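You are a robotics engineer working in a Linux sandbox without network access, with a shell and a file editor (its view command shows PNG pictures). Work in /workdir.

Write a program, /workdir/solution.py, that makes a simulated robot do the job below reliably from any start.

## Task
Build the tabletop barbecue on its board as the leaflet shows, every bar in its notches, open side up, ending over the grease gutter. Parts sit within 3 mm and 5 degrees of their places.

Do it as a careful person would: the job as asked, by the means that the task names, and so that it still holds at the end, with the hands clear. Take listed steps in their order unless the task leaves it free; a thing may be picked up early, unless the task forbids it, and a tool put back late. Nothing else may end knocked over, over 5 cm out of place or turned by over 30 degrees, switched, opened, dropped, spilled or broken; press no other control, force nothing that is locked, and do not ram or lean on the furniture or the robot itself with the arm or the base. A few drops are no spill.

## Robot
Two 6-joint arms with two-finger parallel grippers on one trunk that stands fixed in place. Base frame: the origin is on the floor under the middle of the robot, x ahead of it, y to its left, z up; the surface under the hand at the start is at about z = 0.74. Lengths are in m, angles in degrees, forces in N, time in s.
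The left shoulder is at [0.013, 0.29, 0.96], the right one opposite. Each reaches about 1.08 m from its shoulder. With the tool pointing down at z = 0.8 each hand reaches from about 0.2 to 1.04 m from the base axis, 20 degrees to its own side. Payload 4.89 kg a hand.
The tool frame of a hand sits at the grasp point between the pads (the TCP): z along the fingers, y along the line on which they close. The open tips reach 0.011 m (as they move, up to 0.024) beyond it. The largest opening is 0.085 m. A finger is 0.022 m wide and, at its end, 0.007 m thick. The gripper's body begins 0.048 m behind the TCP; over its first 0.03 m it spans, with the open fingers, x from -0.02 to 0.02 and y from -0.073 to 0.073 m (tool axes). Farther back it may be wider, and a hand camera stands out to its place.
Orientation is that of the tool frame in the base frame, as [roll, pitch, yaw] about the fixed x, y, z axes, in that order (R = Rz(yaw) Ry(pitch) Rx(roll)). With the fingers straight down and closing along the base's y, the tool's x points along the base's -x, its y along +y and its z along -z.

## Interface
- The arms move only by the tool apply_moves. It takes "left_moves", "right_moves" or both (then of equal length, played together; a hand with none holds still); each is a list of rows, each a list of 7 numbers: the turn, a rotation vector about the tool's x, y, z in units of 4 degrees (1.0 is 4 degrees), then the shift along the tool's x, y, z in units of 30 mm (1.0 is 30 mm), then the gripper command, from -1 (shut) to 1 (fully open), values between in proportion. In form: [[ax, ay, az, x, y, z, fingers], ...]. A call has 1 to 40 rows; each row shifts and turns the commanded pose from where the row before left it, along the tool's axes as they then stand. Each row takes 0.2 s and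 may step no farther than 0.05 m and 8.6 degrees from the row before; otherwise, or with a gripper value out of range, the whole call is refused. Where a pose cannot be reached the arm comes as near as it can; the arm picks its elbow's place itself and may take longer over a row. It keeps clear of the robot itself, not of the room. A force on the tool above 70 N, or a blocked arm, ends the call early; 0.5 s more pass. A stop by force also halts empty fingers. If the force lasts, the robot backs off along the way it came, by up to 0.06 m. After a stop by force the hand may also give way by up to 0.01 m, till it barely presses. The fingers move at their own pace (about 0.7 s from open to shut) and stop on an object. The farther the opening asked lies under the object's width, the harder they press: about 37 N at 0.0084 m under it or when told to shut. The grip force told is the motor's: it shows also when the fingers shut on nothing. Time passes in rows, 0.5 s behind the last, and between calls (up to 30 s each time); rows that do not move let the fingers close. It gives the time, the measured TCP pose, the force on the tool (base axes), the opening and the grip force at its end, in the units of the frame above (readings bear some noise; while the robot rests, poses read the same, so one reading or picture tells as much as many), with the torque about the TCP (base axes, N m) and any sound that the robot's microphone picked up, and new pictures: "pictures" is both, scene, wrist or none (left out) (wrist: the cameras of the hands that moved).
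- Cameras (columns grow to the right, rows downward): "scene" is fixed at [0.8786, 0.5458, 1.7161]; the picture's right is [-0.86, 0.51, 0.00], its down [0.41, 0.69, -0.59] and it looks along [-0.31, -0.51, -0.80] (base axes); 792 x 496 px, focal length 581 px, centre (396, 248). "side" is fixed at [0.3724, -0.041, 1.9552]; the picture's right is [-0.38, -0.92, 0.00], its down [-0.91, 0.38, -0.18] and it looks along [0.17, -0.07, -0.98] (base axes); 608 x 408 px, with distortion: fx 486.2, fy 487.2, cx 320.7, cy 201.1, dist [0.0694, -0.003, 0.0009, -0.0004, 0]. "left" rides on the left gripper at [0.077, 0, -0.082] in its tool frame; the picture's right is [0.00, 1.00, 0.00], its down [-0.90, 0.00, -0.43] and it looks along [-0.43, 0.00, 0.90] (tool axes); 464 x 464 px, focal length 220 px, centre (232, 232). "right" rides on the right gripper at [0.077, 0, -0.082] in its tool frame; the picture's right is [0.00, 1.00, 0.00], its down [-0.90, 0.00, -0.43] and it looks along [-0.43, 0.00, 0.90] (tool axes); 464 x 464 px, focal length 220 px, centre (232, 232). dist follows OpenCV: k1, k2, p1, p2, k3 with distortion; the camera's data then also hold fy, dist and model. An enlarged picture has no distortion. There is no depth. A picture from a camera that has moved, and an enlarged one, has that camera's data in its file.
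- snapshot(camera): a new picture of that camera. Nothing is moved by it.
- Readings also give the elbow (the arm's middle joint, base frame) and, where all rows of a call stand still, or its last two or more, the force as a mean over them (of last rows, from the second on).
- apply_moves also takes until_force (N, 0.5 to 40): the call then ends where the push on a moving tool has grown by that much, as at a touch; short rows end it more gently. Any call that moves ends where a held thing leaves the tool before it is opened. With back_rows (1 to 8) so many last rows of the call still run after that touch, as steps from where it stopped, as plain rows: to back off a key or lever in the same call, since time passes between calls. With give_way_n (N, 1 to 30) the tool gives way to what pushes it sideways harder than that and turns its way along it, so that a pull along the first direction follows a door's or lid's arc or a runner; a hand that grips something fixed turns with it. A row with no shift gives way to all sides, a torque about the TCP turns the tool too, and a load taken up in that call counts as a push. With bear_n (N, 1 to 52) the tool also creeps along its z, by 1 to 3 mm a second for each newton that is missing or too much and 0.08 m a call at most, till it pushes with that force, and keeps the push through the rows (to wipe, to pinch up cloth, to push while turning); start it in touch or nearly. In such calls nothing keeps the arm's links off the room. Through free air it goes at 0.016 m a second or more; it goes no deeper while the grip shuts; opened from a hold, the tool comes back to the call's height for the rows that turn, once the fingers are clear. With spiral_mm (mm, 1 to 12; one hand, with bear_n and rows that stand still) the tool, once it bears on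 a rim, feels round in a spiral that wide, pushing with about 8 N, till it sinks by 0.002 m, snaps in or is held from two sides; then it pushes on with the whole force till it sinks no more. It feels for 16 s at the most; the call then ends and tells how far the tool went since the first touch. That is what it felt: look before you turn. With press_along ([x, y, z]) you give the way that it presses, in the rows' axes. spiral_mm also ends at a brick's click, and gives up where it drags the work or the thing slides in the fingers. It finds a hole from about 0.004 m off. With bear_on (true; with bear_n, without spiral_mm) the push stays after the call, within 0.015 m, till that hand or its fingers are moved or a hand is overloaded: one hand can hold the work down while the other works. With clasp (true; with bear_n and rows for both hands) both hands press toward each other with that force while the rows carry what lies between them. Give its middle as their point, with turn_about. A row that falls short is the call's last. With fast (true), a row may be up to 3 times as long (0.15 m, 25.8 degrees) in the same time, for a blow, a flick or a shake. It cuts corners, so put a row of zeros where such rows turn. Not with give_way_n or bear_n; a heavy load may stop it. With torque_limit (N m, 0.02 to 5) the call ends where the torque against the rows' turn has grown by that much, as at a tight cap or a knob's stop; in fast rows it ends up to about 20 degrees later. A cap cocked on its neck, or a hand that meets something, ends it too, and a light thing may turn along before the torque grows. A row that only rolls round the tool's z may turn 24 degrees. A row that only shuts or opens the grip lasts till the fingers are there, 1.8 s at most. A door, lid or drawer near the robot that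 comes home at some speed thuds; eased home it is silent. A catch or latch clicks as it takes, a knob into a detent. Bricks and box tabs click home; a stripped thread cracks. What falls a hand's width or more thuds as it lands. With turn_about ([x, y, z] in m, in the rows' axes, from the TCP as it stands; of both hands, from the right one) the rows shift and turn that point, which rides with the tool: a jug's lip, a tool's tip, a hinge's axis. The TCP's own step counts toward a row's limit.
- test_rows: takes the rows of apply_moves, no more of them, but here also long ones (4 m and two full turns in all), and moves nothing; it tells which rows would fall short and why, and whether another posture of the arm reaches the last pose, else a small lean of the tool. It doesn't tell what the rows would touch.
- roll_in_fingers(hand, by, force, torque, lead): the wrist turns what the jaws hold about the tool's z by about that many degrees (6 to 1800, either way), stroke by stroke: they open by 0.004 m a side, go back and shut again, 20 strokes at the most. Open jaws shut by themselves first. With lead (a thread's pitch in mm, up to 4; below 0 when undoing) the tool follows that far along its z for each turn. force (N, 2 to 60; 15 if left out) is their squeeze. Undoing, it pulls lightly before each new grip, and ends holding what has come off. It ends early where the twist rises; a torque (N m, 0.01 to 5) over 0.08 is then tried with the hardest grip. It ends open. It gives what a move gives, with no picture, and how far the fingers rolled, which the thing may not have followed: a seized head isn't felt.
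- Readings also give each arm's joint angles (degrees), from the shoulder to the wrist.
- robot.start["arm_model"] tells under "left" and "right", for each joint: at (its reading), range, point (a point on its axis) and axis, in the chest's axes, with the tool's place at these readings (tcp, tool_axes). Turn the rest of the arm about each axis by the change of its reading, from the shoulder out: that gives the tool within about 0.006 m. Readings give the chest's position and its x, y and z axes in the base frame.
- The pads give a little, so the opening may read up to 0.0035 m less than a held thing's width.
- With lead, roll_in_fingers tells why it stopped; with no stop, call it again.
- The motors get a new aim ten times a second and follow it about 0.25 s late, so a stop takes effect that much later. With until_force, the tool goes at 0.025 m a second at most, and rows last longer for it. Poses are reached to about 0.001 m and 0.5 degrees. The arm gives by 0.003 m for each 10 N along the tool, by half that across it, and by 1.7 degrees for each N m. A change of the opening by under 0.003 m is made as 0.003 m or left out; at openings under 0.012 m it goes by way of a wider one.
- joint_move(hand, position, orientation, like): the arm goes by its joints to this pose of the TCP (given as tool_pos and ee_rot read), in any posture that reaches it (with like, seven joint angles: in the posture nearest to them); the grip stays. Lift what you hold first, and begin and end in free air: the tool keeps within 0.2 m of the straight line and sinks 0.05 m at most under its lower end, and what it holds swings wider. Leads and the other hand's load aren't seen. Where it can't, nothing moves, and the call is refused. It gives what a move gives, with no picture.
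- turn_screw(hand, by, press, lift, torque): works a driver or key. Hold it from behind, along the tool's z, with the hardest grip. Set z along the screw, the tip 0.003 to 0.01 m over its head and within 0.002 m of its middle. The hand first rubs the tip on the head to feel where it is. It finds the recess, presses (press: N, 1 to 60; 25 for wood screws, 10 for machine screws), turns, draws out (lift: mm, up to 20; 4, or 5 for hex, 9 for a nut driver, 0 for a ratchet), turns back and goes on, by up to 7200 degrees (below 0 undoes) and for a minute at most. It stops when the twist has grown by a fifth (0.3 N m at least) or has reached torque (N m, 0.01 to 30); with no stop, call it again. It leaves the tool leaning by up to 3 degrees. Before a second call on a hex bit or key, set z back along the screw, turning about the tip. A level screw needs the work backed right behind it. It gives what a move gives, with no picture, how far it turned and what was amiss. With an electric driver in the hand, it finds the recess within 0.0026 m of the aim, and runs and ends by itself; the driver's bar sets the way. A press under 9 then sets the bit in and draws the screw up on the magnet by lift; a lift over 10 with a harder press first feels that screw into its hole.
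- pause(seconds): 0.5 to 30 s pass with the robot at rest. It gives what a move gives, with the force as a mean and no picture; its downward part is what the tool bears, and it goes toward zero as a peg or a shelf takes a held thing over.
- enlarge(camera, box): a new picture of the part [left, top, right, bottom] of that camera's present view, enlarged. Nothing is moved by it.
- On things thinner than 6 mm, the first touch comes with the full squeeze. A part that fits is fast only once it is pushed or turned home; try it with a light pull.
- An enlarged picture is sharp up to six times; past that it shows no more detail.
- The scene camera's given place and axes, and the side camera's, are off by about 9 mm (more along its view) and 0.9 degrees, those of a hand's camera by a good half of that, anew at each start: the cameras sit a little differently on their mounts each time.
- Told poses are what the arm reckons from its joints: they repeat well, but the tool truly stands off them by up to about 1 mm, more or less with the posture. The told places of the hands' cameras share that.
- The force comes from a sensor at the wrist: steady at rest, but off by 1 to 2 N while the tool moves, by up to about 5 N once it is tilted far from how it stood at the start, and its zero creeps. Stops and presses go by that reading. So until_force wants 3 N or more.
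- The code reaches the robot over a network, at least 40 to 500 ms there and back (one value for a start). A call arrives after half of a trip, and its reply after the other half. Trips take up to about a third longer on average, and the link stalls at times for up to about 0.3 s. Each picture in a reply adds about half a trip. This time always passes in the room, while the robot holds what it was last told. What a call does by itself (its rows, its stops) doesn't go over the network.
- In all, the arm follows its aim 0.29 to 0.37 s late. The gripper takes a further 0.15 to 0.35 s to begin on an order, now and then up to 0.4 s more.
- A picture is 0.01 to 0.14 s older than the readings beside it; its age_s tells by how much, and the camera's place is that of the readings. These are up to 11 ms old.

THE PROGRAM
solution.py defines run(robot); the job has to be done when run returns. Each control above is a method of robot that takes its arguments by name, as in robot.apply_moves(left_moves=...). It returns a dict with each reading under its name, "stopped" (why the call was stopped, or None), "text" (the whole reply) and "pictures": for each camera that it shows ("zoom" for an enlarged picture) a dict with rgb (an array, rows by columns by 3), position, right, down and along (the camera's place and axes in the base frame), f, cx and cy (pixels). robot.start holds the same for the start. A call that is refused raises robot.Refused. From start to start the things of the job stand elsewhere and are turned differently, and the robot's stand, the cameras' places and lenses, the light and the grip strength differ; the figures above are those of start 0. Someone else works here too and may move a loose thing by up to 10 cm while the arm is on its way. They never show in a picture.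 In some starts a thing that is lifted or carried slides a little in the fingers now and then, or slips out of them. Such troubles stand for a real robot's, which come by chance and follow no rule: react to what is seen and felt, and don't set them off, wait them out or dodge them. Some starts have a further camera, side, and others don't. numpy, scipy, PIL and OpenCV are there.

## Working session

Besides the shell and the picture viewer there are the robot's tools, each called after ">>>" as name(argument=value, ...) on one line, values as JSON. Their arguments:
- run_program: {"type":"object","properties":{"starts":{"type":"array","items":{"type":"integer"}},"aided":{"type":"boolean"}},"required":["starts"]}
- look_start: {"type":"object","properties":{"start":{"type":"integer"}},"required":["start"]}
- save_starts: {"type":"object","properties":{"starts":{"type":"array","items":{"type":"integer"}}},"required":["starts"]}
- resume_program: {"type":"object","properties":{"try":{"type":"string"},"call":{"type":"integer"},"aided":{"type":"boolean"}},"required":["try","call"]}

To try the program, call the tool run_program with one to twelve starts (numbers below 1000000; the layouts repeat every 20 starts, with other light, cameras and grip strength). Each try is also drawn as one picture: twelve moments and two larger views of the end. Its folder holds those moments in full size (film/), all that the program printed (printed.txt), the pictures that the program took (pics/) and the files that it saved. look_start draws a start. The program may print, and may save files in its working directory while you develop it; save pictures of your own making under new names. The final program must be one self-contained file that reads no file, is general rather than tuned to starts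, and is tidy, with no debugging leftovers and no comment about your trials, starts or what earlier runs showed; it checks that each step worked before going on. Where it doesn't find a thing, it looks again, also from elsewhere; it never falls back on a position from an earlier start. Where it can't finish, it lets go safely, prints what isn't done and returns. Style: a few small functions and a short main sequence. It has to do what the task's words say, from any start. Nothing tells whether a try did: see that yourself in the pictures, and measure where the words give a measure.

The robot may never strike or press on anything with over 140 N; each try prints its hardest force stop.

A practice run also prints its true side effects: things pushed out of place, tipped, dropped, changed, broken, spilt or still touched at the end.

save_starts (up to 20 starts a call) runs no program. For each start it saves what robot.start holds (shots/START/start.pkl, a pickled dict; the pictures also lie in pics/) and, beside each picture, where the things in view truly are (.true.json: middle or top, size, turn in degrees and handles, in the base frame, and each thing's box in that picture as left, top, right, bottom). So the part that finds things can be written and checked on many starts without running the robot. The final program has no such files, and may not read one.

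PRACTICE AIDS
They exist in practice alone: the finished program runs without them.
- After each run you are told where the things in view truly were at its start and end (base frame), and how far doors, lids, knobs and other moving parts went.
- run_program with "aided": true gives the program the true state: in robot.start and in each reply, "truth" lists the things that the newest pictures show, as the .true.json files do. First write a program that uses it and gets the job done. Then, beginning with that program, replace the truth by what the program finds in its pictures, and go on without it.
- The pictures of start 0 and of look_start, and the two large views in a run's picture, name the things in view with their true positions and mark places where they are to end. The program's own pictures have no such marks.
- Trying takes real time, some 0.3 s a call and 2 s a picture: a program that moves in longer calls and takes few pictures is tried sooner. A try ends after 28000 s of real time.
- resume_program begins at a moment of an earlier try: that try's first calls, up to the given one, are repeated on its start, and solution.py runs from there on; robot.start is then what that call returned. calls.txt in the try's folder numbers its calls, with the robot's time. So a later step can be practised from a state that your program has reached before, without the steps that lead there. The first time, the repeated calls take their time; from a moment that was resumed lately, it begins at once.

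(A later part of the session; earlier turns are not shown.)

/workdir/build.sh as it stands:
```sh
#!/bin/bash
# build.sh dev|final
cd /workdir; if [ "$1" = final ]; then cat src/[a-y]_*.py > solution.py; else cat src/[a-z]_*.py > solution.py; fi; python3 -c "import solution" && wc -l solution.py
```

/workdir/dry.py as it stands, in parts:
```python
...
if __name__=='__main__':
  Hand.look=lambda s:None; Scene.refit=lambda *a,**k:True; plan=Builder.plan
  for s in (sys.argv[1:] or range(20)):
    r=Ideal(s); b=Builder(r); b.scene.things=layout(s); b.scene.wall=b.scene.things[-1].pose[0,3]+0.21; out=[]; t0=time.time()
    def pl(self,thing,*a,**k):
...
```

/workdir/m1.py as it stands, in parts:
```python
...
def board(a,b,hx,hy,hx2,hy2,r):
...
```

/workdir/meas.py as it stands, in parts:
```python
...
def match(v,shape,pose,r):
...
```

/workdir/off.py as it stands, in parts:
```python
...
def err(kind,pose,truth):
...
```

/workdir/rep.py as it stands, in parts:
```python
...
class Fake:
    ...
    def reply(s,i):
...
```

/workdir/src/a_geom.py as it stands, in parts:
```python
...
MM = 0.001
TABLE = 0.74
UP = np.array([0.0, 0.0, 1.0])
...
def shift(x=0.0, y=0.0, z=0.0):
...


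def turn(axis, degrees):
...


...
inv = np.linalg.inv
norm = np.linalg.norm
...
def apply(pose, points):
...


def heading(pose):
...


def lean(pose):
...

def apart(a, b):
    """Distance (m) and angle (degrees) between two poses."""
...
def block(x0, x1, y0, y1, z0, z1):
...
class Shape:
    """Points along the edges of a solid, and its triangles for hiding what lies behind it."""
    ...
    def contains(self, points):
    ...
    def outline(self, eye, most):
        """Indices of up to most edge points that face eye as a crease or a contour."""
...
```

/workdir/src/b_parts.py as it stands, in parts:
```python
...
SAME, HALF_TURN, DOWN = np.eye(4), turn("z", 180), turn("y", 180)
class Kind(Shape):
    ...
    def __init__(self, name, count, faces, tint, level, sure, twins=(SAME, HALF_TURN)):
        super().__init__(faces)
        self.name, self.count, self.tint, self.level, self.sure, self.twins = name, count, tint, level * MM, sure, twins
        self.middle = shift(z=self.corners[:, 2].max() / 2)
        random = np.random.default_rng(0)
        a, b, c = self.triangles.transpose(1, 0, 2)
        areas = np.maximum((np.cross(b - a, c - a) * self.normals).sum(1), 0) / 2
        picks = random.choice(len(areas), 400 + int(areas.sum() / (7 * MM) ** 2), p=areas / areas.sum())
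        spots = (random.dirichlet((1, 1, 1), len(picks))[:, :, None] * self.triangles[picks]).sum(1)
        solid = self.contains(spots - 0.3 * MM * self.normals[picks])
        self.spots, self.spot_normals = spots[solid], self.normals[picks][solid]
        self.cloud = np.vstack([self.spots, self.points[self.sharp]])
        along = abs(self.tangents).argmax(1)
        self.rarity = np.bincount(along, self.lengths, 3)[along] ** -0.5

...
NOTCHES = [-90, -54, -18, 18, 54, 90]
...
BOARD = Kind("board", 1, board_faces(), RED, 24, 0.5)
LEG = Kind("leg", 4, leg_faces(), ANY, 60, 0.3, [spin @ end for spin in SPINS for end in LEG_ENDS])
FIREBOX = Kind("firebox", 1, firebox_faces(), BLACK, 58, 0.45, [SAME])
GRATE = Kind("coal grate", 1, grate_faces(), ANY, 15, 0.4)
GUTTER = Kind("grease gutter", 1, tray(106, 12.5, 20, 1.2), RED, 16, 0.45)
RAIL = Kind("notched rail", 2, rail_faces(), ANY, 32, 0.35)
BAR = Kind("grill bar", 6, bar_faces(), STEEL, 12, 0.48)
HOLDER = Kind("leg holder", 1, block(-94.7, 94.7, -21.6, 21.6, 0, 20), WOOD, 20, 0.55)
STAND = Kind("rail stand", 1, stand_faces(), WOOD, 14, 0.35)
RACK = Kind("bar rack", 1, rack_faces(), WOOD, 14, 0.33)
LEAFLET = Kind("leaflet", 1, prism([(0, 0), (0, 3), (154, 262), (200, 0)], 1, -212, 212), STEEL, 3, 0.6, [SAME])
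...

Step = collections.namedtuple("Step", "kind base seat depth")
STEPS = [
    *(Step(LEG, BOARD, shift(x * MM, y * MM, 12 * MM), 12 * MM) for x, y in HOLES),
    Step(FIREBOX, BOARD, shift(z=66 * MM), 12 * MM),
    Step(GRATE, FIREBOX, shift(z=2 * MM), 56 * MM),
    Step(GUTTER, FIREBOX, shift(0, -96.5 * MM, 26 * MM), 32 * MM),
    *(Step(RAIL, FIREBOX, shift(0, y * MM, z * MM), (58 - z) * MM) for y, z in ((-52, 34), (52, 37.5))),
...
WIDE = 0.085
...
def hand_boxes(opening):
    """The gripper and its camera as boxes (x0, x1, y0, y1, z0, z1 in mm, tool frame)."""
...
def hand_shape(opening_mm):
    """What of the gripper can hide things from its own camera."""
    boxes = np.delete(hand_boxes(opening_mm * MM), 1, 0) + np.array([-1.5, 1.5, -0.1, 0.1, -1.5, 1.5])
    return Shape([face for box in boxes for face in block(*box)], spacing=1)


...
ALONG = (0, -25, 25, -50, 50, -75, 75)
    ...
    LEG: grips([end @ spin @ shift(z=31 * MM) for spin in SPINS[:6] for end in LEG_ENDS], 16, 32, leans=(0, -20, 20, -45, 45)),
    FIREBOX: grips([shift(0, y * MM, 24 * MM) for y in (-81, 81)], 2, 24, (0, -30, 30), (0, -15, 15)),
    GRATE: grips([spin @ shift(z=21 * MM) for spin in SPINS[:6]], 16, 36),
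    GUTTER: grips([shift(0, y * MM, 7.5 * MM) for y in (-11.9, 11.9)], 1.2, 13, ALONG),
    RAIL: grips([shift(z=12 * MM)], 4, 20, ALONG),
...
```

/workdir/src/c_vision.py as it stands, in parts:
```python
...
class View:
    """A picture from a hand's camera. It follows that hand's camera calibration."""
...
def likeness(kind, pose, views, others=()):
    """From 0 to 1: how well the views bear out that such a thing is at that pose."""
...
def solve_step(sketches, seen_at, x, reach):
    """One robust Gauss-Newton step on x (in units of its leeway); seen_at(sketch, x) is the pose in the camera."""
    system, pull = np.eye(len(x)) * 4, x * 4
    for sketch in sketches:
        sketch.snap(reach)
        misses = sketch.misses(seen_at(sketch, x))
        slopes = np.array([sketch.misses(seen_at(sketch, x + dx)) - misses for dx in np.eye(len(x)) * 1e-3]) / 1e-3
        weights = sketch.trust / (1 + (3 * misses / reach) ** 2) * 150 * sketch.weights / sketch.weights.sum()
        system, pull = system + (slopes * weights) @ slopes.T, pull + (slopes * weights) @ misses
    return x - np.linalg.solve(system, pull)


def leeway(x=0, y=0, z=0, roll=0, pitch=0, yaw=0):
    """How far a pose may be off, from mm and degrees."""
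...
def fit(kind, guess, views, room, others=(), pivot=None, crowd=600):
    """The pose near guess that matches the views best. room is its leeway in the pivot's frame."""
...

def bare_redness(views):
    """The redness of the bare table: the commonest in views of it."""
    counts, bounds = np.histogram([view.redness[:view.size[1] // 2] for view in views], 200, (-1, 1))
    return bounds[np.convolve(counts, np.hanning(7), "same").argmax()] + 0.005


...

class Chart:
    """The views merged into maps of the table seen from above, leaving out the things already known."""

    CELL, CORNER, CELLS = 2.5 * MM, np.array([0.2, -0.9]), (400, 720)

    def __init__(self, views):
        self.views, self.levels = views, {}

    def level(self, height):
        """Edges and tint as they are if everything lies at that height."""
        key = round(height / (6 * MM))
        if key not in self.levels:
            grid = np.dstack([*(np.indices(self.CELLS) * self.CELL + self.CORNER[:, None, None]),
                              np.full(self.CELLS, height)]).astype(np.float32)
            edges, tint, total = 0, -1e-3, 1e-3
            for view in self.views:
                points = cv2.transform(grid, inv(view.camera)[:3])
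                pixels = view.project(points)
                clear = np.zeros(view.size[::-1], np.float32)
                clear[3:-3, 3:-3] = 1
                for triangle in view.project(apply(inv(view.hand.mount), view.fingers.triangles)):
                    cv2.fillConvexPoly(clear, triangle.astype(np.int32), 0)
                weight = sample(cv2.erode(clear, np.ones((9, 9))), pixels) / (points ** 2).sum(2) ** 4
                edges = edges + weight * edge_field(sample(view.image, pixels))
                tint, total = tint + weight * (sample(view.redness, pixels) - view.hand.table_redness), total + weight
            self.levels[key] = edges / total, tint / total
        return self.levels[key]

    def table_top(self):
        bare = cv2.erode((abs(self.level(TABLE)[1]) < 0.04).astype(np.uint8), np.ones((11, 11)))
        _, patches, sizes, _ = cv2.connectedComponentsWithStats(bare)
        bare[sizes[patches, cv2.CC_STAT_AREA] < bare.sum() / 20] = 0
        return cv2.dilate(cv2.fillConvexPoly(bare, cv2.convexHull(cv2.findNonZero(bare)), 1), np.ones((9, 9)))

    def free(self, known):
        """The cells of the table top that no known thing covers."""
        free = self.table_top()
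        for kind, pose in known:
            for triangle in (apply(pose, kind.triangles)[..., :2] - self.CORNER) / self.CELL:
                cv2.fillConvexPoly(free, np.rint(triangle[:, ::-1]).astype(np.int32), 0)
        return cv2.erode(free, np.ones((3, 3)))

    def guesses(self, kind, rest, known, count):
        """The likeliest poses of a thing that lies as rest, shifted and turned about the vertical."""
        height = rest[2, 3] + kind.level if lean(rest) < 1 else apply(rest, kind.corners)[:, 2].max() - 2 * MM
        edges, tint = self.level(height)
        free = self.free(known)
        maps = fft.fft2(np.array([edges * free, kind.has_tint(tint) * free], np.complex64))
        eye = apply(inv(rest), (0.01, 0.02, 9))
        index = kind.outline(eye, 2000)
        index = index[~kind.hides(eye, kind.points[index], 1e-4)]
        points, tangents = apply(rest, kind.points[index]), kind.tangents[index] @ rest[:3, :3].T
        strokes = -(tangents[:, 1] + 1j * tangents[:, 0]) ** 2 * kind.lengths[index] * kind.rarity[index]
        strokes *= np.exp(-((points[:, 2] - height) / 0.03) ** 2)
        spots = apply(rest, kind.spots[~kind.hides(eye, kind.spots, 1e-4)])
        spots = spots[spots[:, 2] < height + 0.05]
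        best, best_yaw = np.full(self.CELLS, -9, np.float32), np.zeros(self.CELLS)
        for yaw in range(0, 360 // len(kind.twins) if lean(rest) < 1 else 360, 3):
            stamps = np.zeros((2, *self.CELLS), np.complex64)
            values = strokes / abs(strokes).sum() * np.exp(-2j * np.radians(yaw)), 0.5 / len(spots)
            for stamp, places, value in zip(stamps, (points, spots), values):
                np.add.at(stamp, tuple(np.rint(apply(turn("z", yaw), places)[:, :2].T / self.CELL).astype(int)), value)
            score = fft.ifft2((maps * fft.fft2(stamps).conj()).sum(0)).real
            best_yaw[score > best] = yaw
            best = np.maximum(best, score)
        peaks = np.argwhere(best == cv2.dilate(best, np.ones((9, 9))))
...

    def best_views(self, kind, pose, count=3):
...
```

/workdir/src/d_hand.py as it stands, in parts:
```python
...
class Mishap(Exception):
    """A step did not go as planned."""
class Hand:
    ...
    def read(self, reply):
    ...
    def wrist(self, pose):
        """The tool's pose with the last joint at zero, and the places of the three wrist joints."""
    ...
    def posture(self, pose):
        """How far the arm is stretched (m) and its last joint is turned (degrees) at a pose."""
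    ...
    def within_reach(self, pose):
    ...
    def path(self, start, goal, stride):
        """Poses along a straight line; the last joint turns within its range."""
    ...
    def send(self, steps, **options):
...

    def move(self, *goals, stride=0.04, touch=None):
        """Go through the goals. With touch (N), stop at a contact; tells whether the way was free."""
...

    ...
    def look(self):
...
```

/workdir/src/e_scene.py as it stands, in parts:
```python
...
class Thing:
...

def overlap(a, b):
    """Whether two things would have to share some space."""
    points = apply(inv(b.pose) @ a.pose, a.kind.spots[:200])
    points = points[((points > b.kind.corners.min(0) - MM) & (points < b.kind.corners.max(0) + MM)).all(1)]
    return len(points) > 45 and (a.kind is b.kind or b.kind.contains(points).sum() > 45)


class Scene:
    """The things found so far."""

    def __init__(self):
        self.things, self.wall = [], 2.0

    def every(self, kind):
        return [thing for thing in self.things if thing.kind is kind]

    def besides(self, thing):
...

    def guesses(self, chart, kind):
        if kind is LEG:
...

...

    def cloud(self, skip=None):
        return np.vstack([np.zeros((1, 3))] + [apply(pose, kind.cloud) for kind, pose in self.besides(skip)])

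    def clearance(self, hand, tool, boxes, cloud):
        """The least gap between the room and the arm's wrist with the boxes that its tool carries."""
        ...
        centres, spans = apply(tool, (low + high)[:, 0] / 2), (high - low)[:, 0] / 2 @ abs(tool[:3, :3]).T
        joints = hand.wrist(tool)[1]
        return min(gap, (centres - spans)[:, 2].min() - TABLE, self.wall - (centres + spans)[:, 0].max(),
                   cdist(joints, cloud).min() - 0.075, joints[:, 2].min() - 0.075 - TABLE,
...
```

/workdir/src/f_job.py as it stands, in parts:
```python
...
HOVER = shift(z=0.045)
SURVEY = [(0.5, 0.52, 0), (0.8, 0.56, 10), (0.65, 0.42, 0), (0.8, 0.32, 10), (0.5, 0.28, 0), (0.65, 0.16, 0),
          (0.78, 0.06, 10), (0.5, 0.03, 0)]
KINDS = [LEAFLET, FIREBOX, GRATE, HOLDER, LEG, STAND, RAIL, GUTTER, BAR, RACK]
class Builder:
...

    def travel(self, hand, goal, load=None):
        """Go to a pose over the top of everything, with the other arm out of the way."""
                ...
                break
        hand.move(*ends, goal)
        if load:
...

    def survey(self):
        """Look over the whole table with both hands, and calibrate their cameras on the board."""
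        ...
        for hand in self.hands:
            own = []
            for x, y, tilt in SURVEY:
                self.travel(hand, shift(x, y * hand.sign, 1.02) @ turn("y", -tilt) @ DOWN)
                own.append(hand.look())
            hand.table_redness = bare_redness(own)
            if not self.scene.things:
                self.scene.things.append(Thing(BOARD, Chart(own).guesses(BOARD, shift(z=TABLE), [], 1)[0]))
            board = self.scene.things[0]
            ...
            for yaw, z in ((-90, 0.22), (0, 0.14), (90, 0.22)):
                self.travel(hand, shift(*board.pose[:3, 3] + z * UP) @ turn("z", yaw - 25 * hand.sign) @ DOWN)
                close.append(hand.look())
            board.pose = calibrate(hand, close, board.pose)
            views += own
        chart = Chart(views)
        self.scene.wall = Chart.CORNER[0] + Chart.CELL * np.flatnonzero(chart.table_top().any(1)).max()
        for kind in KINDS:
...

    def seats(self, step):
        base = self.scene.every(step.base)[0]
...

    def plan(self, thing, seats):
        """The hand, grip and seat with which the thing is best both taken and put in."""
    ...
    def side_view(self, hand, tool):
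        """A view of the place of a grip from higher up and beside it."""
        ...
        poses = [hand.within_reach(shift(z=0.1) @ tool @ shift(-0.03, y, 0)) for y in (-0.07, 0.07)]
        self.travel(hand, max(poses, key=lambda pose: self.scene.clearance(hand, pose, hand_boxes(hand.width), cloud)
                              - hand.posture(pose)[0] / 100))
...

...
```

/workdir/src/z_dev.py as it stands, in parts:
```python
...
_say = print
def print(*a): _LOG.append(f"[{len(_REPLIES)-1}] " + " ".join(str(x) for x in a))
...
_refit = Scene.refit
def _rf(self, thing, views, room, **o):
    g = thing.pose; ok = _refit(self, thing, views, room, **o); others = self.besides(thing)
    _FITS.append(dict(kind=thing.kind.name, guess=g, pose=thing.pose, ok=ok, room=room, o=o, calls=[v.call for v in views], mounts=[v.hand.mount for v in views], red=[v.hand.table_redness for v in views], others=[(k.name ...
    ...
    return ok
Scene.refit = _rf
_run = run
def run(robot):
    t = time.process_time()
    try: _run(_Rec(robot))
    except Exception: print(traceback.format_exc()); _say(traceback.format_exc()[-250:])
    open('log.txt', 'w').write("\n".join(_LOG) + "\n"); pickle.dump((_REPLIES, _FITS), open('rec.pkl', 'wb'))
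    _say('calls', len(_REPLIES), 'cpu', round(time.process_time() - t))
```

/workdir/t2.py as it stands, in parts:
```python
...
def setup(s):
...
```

View /workdir/v/a.png

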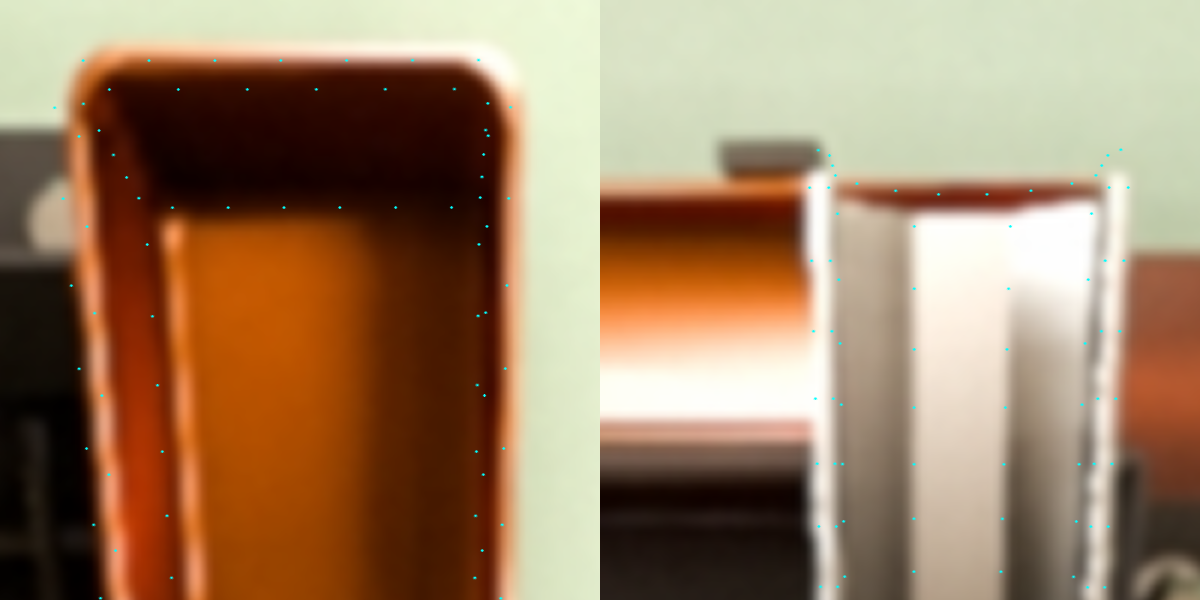

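```bash
cd /workdir && python3 - <<'EOF'
p='src/b_parts.py'; s=open(p).read()
s=s.replace("Step(GRATE, FIREBOX, shift(z=2 * MM), 56 * MM)","Step(GRATE, FIREBOX, shift(z=3.3 * MM), 55 * MM)")
s=s.replace("for y in (-11.9, 11.9)], 1.2, 13, ALONG)","for y in (-11, 11)], 3, 14, ALONG)")
s=s.replace("for y in (-81, 81)], 2, 24,","for y in (-81, 81)], 3, 24,")
s=s.replace('''    return Shape([face for box in boxes for face in block(*box)], spacing=1)''','''    boxes[0, 5] = -57
    return Shape([face for box in boxes for face in block(*box)], spacing=1)''')
s=s.replace('''Step = collections.namedtuple''','''def lying(kind, axis, degrees):
    """The pose of a thing that lies turned over on the plane z = 0."""
    pose = turn(axis, degrees) @ inv(kind.middle)
    return shift(z=-apply(pose, kind.corners)[:, 2].min()) @ pose


FALLEN = {
    LEG: [lying(LEG, "y", 90)],
    RAIL: [lying(RAIL, "x", 90), SAME],
    GUTTER: [lying(GUTTER, "x", angle) for angle in (0, 90, 180)],
    BAR: [lying(BAR, "x", angle) for angle in (0, 45, 90, 180)],
}
SOCKETS = {
    LEG: (HOLDER, [shift(x * MM, 0, 8 * MM) for x in (-72, -24, 24, 72)]),
    RAIL: (STAND, [shift(0, y * MM, 12 * MM) for y in (-22, 22)]),
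    BAR: (RACK, [shift(0, y * MM, 12 * MM) for y in NOTCHES]),
}

Step = collections.namedtuple''')
open(p,'w').write(s)

p='src/c_vision.py'; s=open(p).read()
s=s.replace("* 150 * sketch.weights","* 40 * sketch.weights")
s=s.replace('''def bare_redness(''','''def match(kind, guess, views, others, rooms, **options):
    """The likeness and pose of the best fit. A fit with a later, wider leeway must be clearly better to count."""
    best = -1, guess
    for room in rooms:
        pose = fit(kind, guess, views, room, others, **options)
        score = likeness(kind, pose, views, others)
        if score > best[0] + 0.05:
            best = score, pose
    return best


def bare_redness(''')
a=s.index('class Chart'); b=s.index('    def level(')
s=s[:a]+'''class Chart:
    """The views merged into maps of a part of the table as seen from above."""

    CELL = 2.5 * MM

    def __init__(self, views, centre=(0.7, 0.0), cells=(400, 720)):
        self.views, self.levels, self.cells = views, {}, cells
        self.corner = np.array(centre) - np.array(cells) * self.CELL / 2

'''+s[b:]
s=s.replace("self.CELLS","self.cells").replace("self.CORNER","self.corner")
a=s.index('    def table_top'); b=s.index('    def guesses')
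s=s[:a]+'''    def table_top(self):
        """The corners of the table's outline."""
        bare = cv2.morphologyEx((abs(self.level(TABLE)[1]) < 0.04).astype(np.uint8), cv2.MORPH_OPEN, np.ones((11, 11)))
        _, patches, sizes, _ = cv2.connectedComponentsWithStats(bare)
        bare[sizes[patches, cv2.CC_STAT_AREA] < bare.sum() / 20] = 0
        return self.corner + cv2.convexHull(cv2.findNonZero(bare))[:, 0, ::-1] * self.CELL

    def mask(self, polygons):
        mask = np.zeros(self.cells, np.uint8)
        for polygon in polygons:
            cv2.fillConvexPoly(mask, np.rint((polygon[:, :2] - self.corner) / self.CELL).astype(np.int32)[:, ::-1], 1)
        return cv2.dilate(mask, np.ones((3, 3))) > 0

'''+s[b:]
s=s.replace('''    def guesses(self, kind, rest, known, count):
        """The likeliest poses of a thing that lies as rest, shifted and turned about the vertical."""''','''    def guesses(self, kind, rest, free, count):
        """Scores and likeliest poses in the free cells of a thing that lies as rest, but for its place and heading."""''')
s=s.replace("        free = self.free(known)\n","")
s=s.replace('''        return [shift(*(self.corner + np.array(cell) * self.CELL)) @ turn("z", best_yaw[cell]) @ rest for cell in peaks]''','''        return [(best[cell], shift(*self.corner + np.array(cell) * self.CELL) @ turn("z", best_yaw[cell]) @ rest)
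                for cell in peaks]''')
open(p,'w').write(s)

p='src/d_hand.py'; s=open(p).read()
a=s.index('    def move(')
s=s[:a]+'''    def move(self, *goals, stride=0.04, **options):
        """Go through the goals and tell whether the way was free. With until_force, stop at a touch."""
        poses = [self.pose]
        for goal in goals:
            poses += self.path(poses[-1], goal, stride)
        stop = self.send([inv(a) @ b for a, b in zip(poses, poses[1:])] + [SAME], **options)
        if stop and "as was asked" not in stop:
            raise Mishap(stop)
        return not stop

    def feel(self, *goals, stride=4 * MM, **options):
        return self.move(*goals, stride=stride, until_force=6, **options)

    def set_fingers(self, opening):
        if opening != self.opening:
            self.opening = opening
            self.send([SAME])

    def view(self):
        """The picture that came with the last move, or else a new one."""
        if self.side not in (self.reply["pictures"] or {}):
            self.send([SAME], pictures="wrist")
        return View(self.reply["pictures"][self.side], self, self.pose, self.width)
'''
open(p,'w').write(s)

p='src/e_scene.py'; s=open(p).read()
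s=s.replace("self.things, self.wall = [], 2.0","self.things, self.table = [], np.array([(0, -2), (2, -2), (2, 2), (0, 2)])")
s=s.replace('''        joints = hand.wrist(tool)[1]
''','''        joints, wall = hand.wrist(tool)[1], self.table[:, 0].max()
''').replace("self.wall","wall")
a=s.index('def overlap'); b=s.index('class Scene')
s=s[:a]+'''def overlap(a, b):
    """Whether two things would share some space, or are two guesses at the same thing."""
    points, slack = apply(inv(b.pose) @ a.pose, a.kind.spots[:200]), MM + 0.02 * abs(b.pose[2, :3])
    points = points[((points > b.kind.corners.min(0) - slack) & (points < b.kind.corners.max(0) + slack)).all(1)]
    return len(points) > 60 and (a.kind is b.kind or b.kind.contains(points).sum() > 45)


def level_frame(kind, pose):
    """A level frame in the middle of a thing, with x along its length."""
    along = pose[:3, 2] if kind is LEG else pose[:3, 0]
    return shift(*(pose @ kind.middle)[:3, 3]) @ turn("z", np.degrees(np.arctan2(along[1], along[0])))


'''+s[b:]
a=s.index('    def guesses'); b=s.index('    def cloud')
s=s[:a]+'''    def guesses(self, chart, kind, fallen):
        """Poses worth trying for a thing: in its sockets, or wherever the chart suggests one."""
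        count, guesses = 2 * (kind.count - len(self.every(kind))) + 1 + 5 * fallen, []
        heights = (0, 12, 24, 86, 130, 145) if fallen else (0, 12) if kind is BAR else (0,) * (kind not in SOCKETS)
        for height in TABLE + np.array(heights) * MM:
            faces = np.vstack([apply(pose, known.triangles) for known, pose in self.things])
            free = chart.mask([self.table]) & ~chart.mask(faces[faces[..., 2].max(1) > height + 8 * MM])
            for rest in FALLEN.get(kind, [SAME]) if fallen else [SAME]:
                guesses += chart.guesses(kind, shift(z=height) @ rest, free, count)
        guesses = [pose for _, pose in sorted(guesses, key=lambda guess: -guess[0])[:2 * count]]
        holder, sockets = SOCKETS.get(kind, (None, []))
        guesses += [thing.pose @ socket for thing in self.every(holder) for socket in sockets]
        return guesses + [guess @ HALF_TURN for guess in guesses if kind is FIREBOX]

    def discover(self, chart, kind, fallen=False):
        """Add the things of a kind that are missing and that the chart's views show."""
        if len(self.every(kind)) == kind.count:
            return
        finds = []
        rooms = [leeway(12, 7, yaw=4)] + [leeway(20, 10, 14, 20, 15, 6)] * (fallen or kind is BAR)
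        for guess in self.guesses(chart, kind, fallen):
            if not any(overlap(Thing(kind, guess), other) for other in self.things):
                finds.append(match(kind, guess, chart.best_views(kind, guess), self.things, rooms,
                                   pivot=level_frame(kind, guess)))
        for score, pose in sorted(finds, key=lambda find: -find[0]):
            if score > kind.sure and len(self.every(kind)) < kind.count:
                if not any(overlap(Thing(kind, pose), other) for other in self.things):
                    self.things.append(Thing(kind, pose))

    def refit(self, thing, views, *rooms, **options):
        """Correct a thing's pose; tells whether the views, and the newest by itself, show it there."""
        others = self.besides(thing)
        score, pose = match(*thing, views, others, rooms, **{"pivot": level_frame(*thing), **options})
        if min(score, 1.3 * likeness(thing.kind, pose, views[-1:], others)) < thing.kind.sure:
            return False
        thing.pose = pose
        return True

'''+s[b:]
open(p,'w').write(s)

p='src/f_job.py'; s=open(p).read()
s=s.replace("def travel(self, hand, goal, load=None):","def travel(self, hand, goal, load=None, **options):")
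s=s.replace("hand.move(*ends, goal)","hand.move(*ends, goal, **options)")
s=s.replace('''    def survey(self):''','''    def look_from(self, hand, pose, load=None):
        self.travel(hand, pose, load, pictures="wrist")
        return hand.view()

    def survey(self):''')
s=s.replace('''            own = []
            for x, y, tilt in SURVEY:
                self.travel(hand, shift(x, y * hand.sign, 1.02) @ turn("y", -tilt) @ DOWN)
                own.append(hand.look())
''','''            own = [self.look_from(hand, shift(x, y * hand.sign, 1.02) @ turn("y", -tilt) @ DOWN) for x, y, tilt in SURVEY]
''')
s=s.replace("shift(z=TABLE), [], 1)[0]))","shift(z=TABLE), True, 1)[0][1]))")
s=s.replace('''                self.travel(hand, shift(*board.pose[:3, 3] + z * UP) @ turn("z", yaw - 25 * hand.sign) @ DOWN)
                close.append(hand.look())
''','''                close.append(self.look_from(hand, shift(*board.pose[:3, 3] + z * UP) @ turn("z", yaw - 25 * hand.sign) @ DOWN))
''')
s=s.replace("self.scene.wall = Chart.CORNER[0] + Chart.CELL * np.flatnonzero(chart.table_top().any(1)).max()","self.scene.table = chart.table_top()")
s=s.replace('''    def seats(self, step):''','''    def look_around(self, place, wanted):
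        """Look at a spot from three sides, and bring what is known of the things there up to date."""
        hand = min(self.hands, key=lambda hand: norm(hand.pose[:3, 3] - place))
        hand.set_fingers(WIDE)
        above = hand.wrist(hand.within_reach(shift(*place[:2], TABLE + 0.25) @ DOWN))[0]
        poses = [hand.within_reach(above @ turn("z", roll) @ shift(0.02)) for roll in (-120, 0, 120)]
        cloud, views = self.scene.cloud(), []
        for pose in poses[::-1] if hand.posture(hand.pose)[1] > 0 else poses:
            while self.scene.clearance(hand, pose, hand_boxes(WIDE), cloud) < 0.02:
                pose = shift(-0.01, 0, 0.005) @ pose
            views.append(self.look_from(hand, pose))
        chart = Chart(views, place[:2], (240, 240))
        for thing in list(self.scene.things):
            if norm(thing.pose[:2, 3] - place[:2]) < 0.15 and not thing.step and thing.kind not in (BOARD, LEAFLET):
                if not self.scene.refit(thing, chart.best_views(*thing)[::-1], leeway(6, 6, yaw=4)):
                    self.scene.things.remove(thing)
        for kind in KINDS:
            self.scene.discover(chart, kind, kind is wanted)

    def seats(self, step):''')
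a=s.index('        self.travel(hand, max(poses'); 
s=s[:a]+'''        return self.look_from(hand, max(poses, key=lambda pose: self.scene.clearance(
            hand, pose, hand_boxes(hand.width), cloud) - hand.posture(pose)[0] / 100))

    def pick(self, thing, seats):
        for _ in range(3):
            hand, grip, seat = self.plan(thing, seats)
            hand.set_fingers(grip.opening)
            tool = thing.pose @ grip.pose
            views = [self.side_view(hand, tool), self.look_from(hand, HOVER @ tool)]
            if not self.scene.refit(thing, views, *close_rooms(thing)):
                raise Mishap(f"the {thing.kind.name} is not where it was")
            if np.less(apart(tool, thing.pose @ grip.pose), (8 * MM, 6)).all():
                break
        tool = thing.pose @ grip.pose
        if not hand.feel(HOVER @ tool, tool):
            raise Mishap(f"something is in the way of the {thing.kind.name}")
        hand.set_fingers(0)
        if abs(hand.width - grip.width) > 2.5 * MM:
            hand.set_fingers(grip.opening)
            raise Mishap(f"missed the {thing.kind.name}")
        off = inv(hand.pose) @ tool
        held = shift(off[0, 3], 0, off[2, 3]) @ turn("y", np.degrees(off[0, 2])) @ inv(grip.pose)
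        hand.move(HOVER @ hand.pose, stride=8 * MM)
        thing.pose = hand.pose @ held
        return hand, grip, seat

    def place(self, step, thing, hand, grip, seat):
        base = self.scene.every(step.base)[0]
        seat = inv(base.pose) @ seat

        def above(height):
            return shift(z=height) @ base.pose @ seat @ inv(held)

        held, height, views = inv(hand.pose) @ thing.pose, step.depth + 0.035, []
        self.travel(hand, above(height), thing, pictures="wrist")
        for attempt in range(5):
            thing.pose = hand.pose @ held
            views.append(hand.view())
            self.scene.refit(thing, views[-1:], leeway(1.5, 0.5, 0.7, 0.5, 0.3, 0.5), leeway(15, 0.5, 10, 1, 15, 1),
                             pivot=hand.pose @ shift(z=0.015), crowd=1500)
            self.scene.refit(base, views[-2:], leeway(3, 3, yaw=1.5), crowd=0)
            held = inv(hand.pose) @ thing.pose
            if attempt:
                hand.feel(above(height), above(6 * MM)) and hand.feel(above(-0.5 * MM), stride=2 * MM)
                if hand.pose[2, 3] < above(2.5 * MM)[2, 3]:
                    break
            else:
                hand.feel(above(height))
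            height = step.depth + 7 * MM
            hand.move(above(height), stride=4 * MM, pictures="wrist", **({} if attempt else {"until_force": 6}))
        thing.pose = hand.pose @ held
        hand.set_fingers(grip.opening)
        hand.move(HOVER @ hand.pose, stride=0.01, pictures="wrist")
        views = [hand.view(), self.side_view(hand, above(0))]
        self.scene.refit(base, views, leeway(3, 3, yaw=1.5), crowd=0)
        if not self.scene.refit(thing, views, leeway(5, 5, 2, 2, 2, 3 * (thing.kind is not LEG)), close_rooms(thing)[1]):
            raise Mishap(f"the {thing.kind.name} is not where it was put")
        print(step.kind.name, np.round((inv(base.pose @ seat) @ thing.pose)[:3, 3] * 1000, 1), round(apart(base.pose @ seat, thing.pose)[1], 1))
        if np.less(apart(base.pose @ seat @ thing.kind.middle, thing.pose @ thing.kind.middle), (2.2 * MM, 3.5)).all():
            thing.step = step

    def do(self, step):
        for _ in range(3):
            seats = self.seats(step)
            thing = min((thing for thing in self.scene.every(step.kind) if not thing.step),
                        key=lambda thing: apart(thing.pose, seats[0])[0])
            try:
                self.place(step, thing, *self.pick(thing, seats))
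            except Mishap as mishap:
                print("MISHAP", mishap)
                hand = max(self.hands, key=lambda hand: apart(hand.pose, hand.rest)[0])
                hand.move(hand.within_reach(HOVER @ hand.pose), stride=0.01)
                self.scene.things.remove(thing)
                self.look_around(hand.pose[:3, 3], step.kind)
            if thing.step:
                return
        raise Mishap("gave up")


def close_rooms(thing):
    spin = 0 if thing.kind is LEG and abs(thing.pose[2, 2]) > 0.9 else 4
    return leeway(6, 6, yaw=spin), leeway(15, 8, 14, 10, 8, spin)


def run(robot):
    builder = Builder(robot)
    builder.survey()
    for step in STEPS:
        builder.do(step)
'''
open(p,'w').write(s)

p='src/z_dev.py'; s=open(p).read()
s=s.replace("def _rf(self, thing, views, room, **o):","def _rf(self, thing, views, *room, **o):").replace("_refit(self, thing, views, room, **o)","_refit(self, thing, views, *room, **o)")
s=s.replace("Scene.refit = _rf\n","""Scene.refit = _rf
_disc = Scene.discover
def _dc(self, chart, kind, *a):
    n = len(self.things); _disc(self, chart, kind, *a)
    for t in self.things[n:]: print('  found', kind.name, (t.pose @ kind.middle)[:3, 3].round(3), round(heading(t.pose)), round(lean(t.pose)), round(float(likeness(*t, chart.best_views(*t), self.besides(t))), 2))
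    if len(self.every(kind)) < kind.count: print('LACK', kind.name, kind.count - len(self.every(kind)))
Scene.discover = _dc
""")
s=s.replace("_say(traceback.format_exc()[-250:])","_say(traceback.format_exc()[-70:])")
open(p,'w').write(s)
p='dry.py'; s=open(p).read()
s=s.replace("Hand.look=","Hand.view=").replace("b.scene.wall=b.scene.things[-1].pose[0,3]+0.21","b.scene.table=np.array([(0.25,-0.7),(b.scene.things[-1].pose[0,3]+0.21,-0.7),(b.scene.things[-1].pose[0,3]+0.21,0.7),(0.25,0.7)])")
open(p,'w').write(s)
EOF
python3 dry.py 0 17; cat > t1.py <<'EOF'
from t2 import *
for s in sys.argv[1:]:
    truth,V=setup(s); t0=time.time(); sc=Scene(); sc.things=[Thing(*truth[0])]
    ch=Chart(V); sc.table=ch.table_top()
    for kind in KINDS: sc.discover(ch,kind)
    def e(k,p):
        r=err(k,p,truth); return '%.0f/%.0f'%(norm(r[0]),r[1])+('L%.0f'%lean(p) if lean(p)>0.1 else '') if len(r[0])==3 else 'ok'
    print(s,' | '.join(k.name[-5:]+' '+' '.join(e(*t) for t in sc.every(k)) for k in KINDS),sc.table.min(0).round(2),sc.table.max(0).round(2),round(time.time()-t0))
t=sc.every(BAR)[0]; sc.things.remove(t); t0=time.time(); sc.discover(Chart(ch.best_views(*t),t.pose[:2,3],(240,240)),BAR,True); print(e(*sc.things[-1]),time.time()-t0)
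EOF
(python3 t1.py 21 23 25 27 29 30 > /tmp/a.txt 2>&1 & python3 t1.py 31 32 35 36 37 39 > /tmp/b.txt 2>&1; wait; cat /tmp/a.txt /tmp/b.txt)
```

```text
0 l0 l0 l0 l0 l0 r0 r0 r0 r0 r0 r0 r0 r0 r0 r0 1477 4
17 l0 l0 l0 l0 l0 l0 r0 r0 r0 l0 l0 l0 r0 r2 r0 1540 4
21 aflet ok | rebox 1/-0 | grate 0/0 | older 1/-0 | leg 1/-0 1/-0 1/-0 1/-0 | stand 1/-0 |  rail 1/-0 0/0 | utter 1/1 | l bar 1/1L9 1/-0 1/-0 1/0L4 2/-0L3 2/-0L5 |  rack ok [ 0.28 -0.7 ] [1.08 0.7 ] 18
23 aflet ok | rebox 0/0 | grate 0/0 | older 0/0 | leg 0/0 1/0 1/0 1/0 | stand 0/-0 |  rail 1/-0 0/-0 | utter 1/0 | l bar 2/-0L1 2/-0L6 1/-0 1/-0L3 0/-1 1/-0 |  rack ok [ 0.28 -0.8 ] [1.17 0.6 ] 18
25 aflet ok | rebox 1/-0 | grate 1/0 | older 0/0 | leg 0/1 1/0 1/1 1/1 | stand 1/-0 |  rail 0/-0 1/-0 | utter 0/-0 | l bar 1/-0L5 1/-0 0/0 1/-0L4 2/0L9 1/-0 |  rack  [ 0.28 -0.6 ] [1.08 0.8 ] 18
27 aflet ok | rebox 1/-0 | grate 1/-0 | older 1/0 | leg 2/0 1/0 2/0 0/0 | stand 1/-0 |  rail 1/-0 1/-0 | utter 1/0 | l bar 1/0 1/0L3 0/-0 1/0 0/0 1/-0L4 |  rack ok [ 0.29 -0.65] [1.12 0.74] 19
29 aflet ok | rebox 1/0 | grate 0/-0 | older 1/-0 | leg 1/-0 1/-0 1/-0 1/-0 | stand 0/0 |  rail 1/0 1/0 | utter 1/0 | l bar 1/-0L5 1/-0L3 1/0 2/0L7 1/0 1/-0 |  rack ok [ 0.28 -0.65] [1.08 0.74] 18
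30 aflet ok | rebox 1/-0 | grate 1/0 | older 1/-0 | leg 1/-0 1/-0 0/-0 0/-0 | stand 0/-0 |  rail 1/0 1/0 | utter 0/1 | l bar 1/0 1/0L1 1/0 1/-0L4 3/0L3 3/0L11 |  rack  [ 0.29 -0.65] [1.17 0.74] 19
1/0L4 4.655631065368652
31 aflet ok | rebox 1/0 | grate 0/-0 | older 1/-0 | leg 1/-0 1/-0 1/-0 1/-0 | stand 1/-0 |  rail 1/-0 1/-0 | utter 1/0 | l bar 0/0 1/0 1/0L6 1/0 0/0 0/0L5 |  rack ok [ 0.29 -0.75] [1.17 0.64] 19
32 aflet ok | rebox 1/-0 | grate 0/0 | older 0/-0 | leg 1/-0 1/-0 1/-0 1/-0 | stand 1/-0 |  rail 1/-0 0/-0 | utter 0/0 | l bar 1/-1 0/0 0/-0 1/-0L4 0/0 1/0L3 |  rack  [ 0.29 -0.64] [1.07 0.74] 17
35 aflet ok | rebox 0/-0 | grate 1/-0 | older 1/-0 | leg 0/-0 1/-0 1/-0 1/-0 | stand 1/-0 |  rail 1/-0 1/-0 | utter 1/0 | l bar 1/-0L3 1/0L1 1/0 1/0 2/0L4 1/0 |  rack ok [ 0.28 -0.7 ] [1.08 0.7 ] 19
36 aflet ok | rebox 1/-0 | grate 1/-0 | older 0/0 | leg 0/0 1/0 1/0 1/0 | stand 1/0 |  rail 1/0 1/0 | utter 1/-0 | l bar 2/0L3 1/0 1/0 0/0 1/0L2 2/0 |  rack  [ 0.29 -0.6 ] [1.12 0.8 ] 19
37 aflet ok | rebox 1/0 | grate 0/-0 | older 0/0 | leg 0/0 0/0 0/0 1/0 | stand 0/-0 |  rail 1/-0 1/-0 | utter 1/-0 | l bar 0/-0 1/-0L3 0/0 2/-0L4 0/-1L3 0/-0 |  rack ok [ 0.29 -0.55] [1.12 0.85] 19
39 aflet ok | rebox 1/0 | grate 1/0 | older 1/-0 | leg 0/-0 1/-0 1/-0 0/-0 | stand 0/-0 |  rail 1/-1 0/-1 | utter 1/-0 | l bar 1/-0L0 1/-0L4 1/-0 1/-0L3 2/-0L1 1/0 |  rack ok [ 0.28 -0.7 ] [1.17 0.7 ] 18
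0/-0 5.34018611907959
```

```bash
cd /workdir && sed -i 's/leeway(20, 10, 14, 20, 15, 6)/leeway(20, 10, 14, 0, 15, 6)/' src/e_scene.py && sed -i 's/leeway(15, 8, 14, 10, 8, spin)/leeway(15, 8, 14, 0, 8, spin)/' src/f_job.py && ./build.sh dev && cat > ls.py <<'EOF'
# one-line-per-event summary of runs: python3 ls.py 009
import sys,glob,re
for d in sorted(glob.glob(f'/workdir/runs/{sys.argv[1]}_*'),key=lambda d:int(re.findall(r'start(\d+)',d)[0])):
    try: L=[re.sub(r' +',' ',l.rstrip()) for l in open(d+'/log.txt')]
    except OSError: print(d,'no log'); continue
    print('==',d.split('/')[-1],L[-1][:90])
    for l in L:
        if re.search('MISHAP|False|LACK (?!bar rack)|NOTE',l) or ('STOP' in l and 'changed by' not in l): print('  ',l[:130])
EOF
```

```text
1030 solution.py
```

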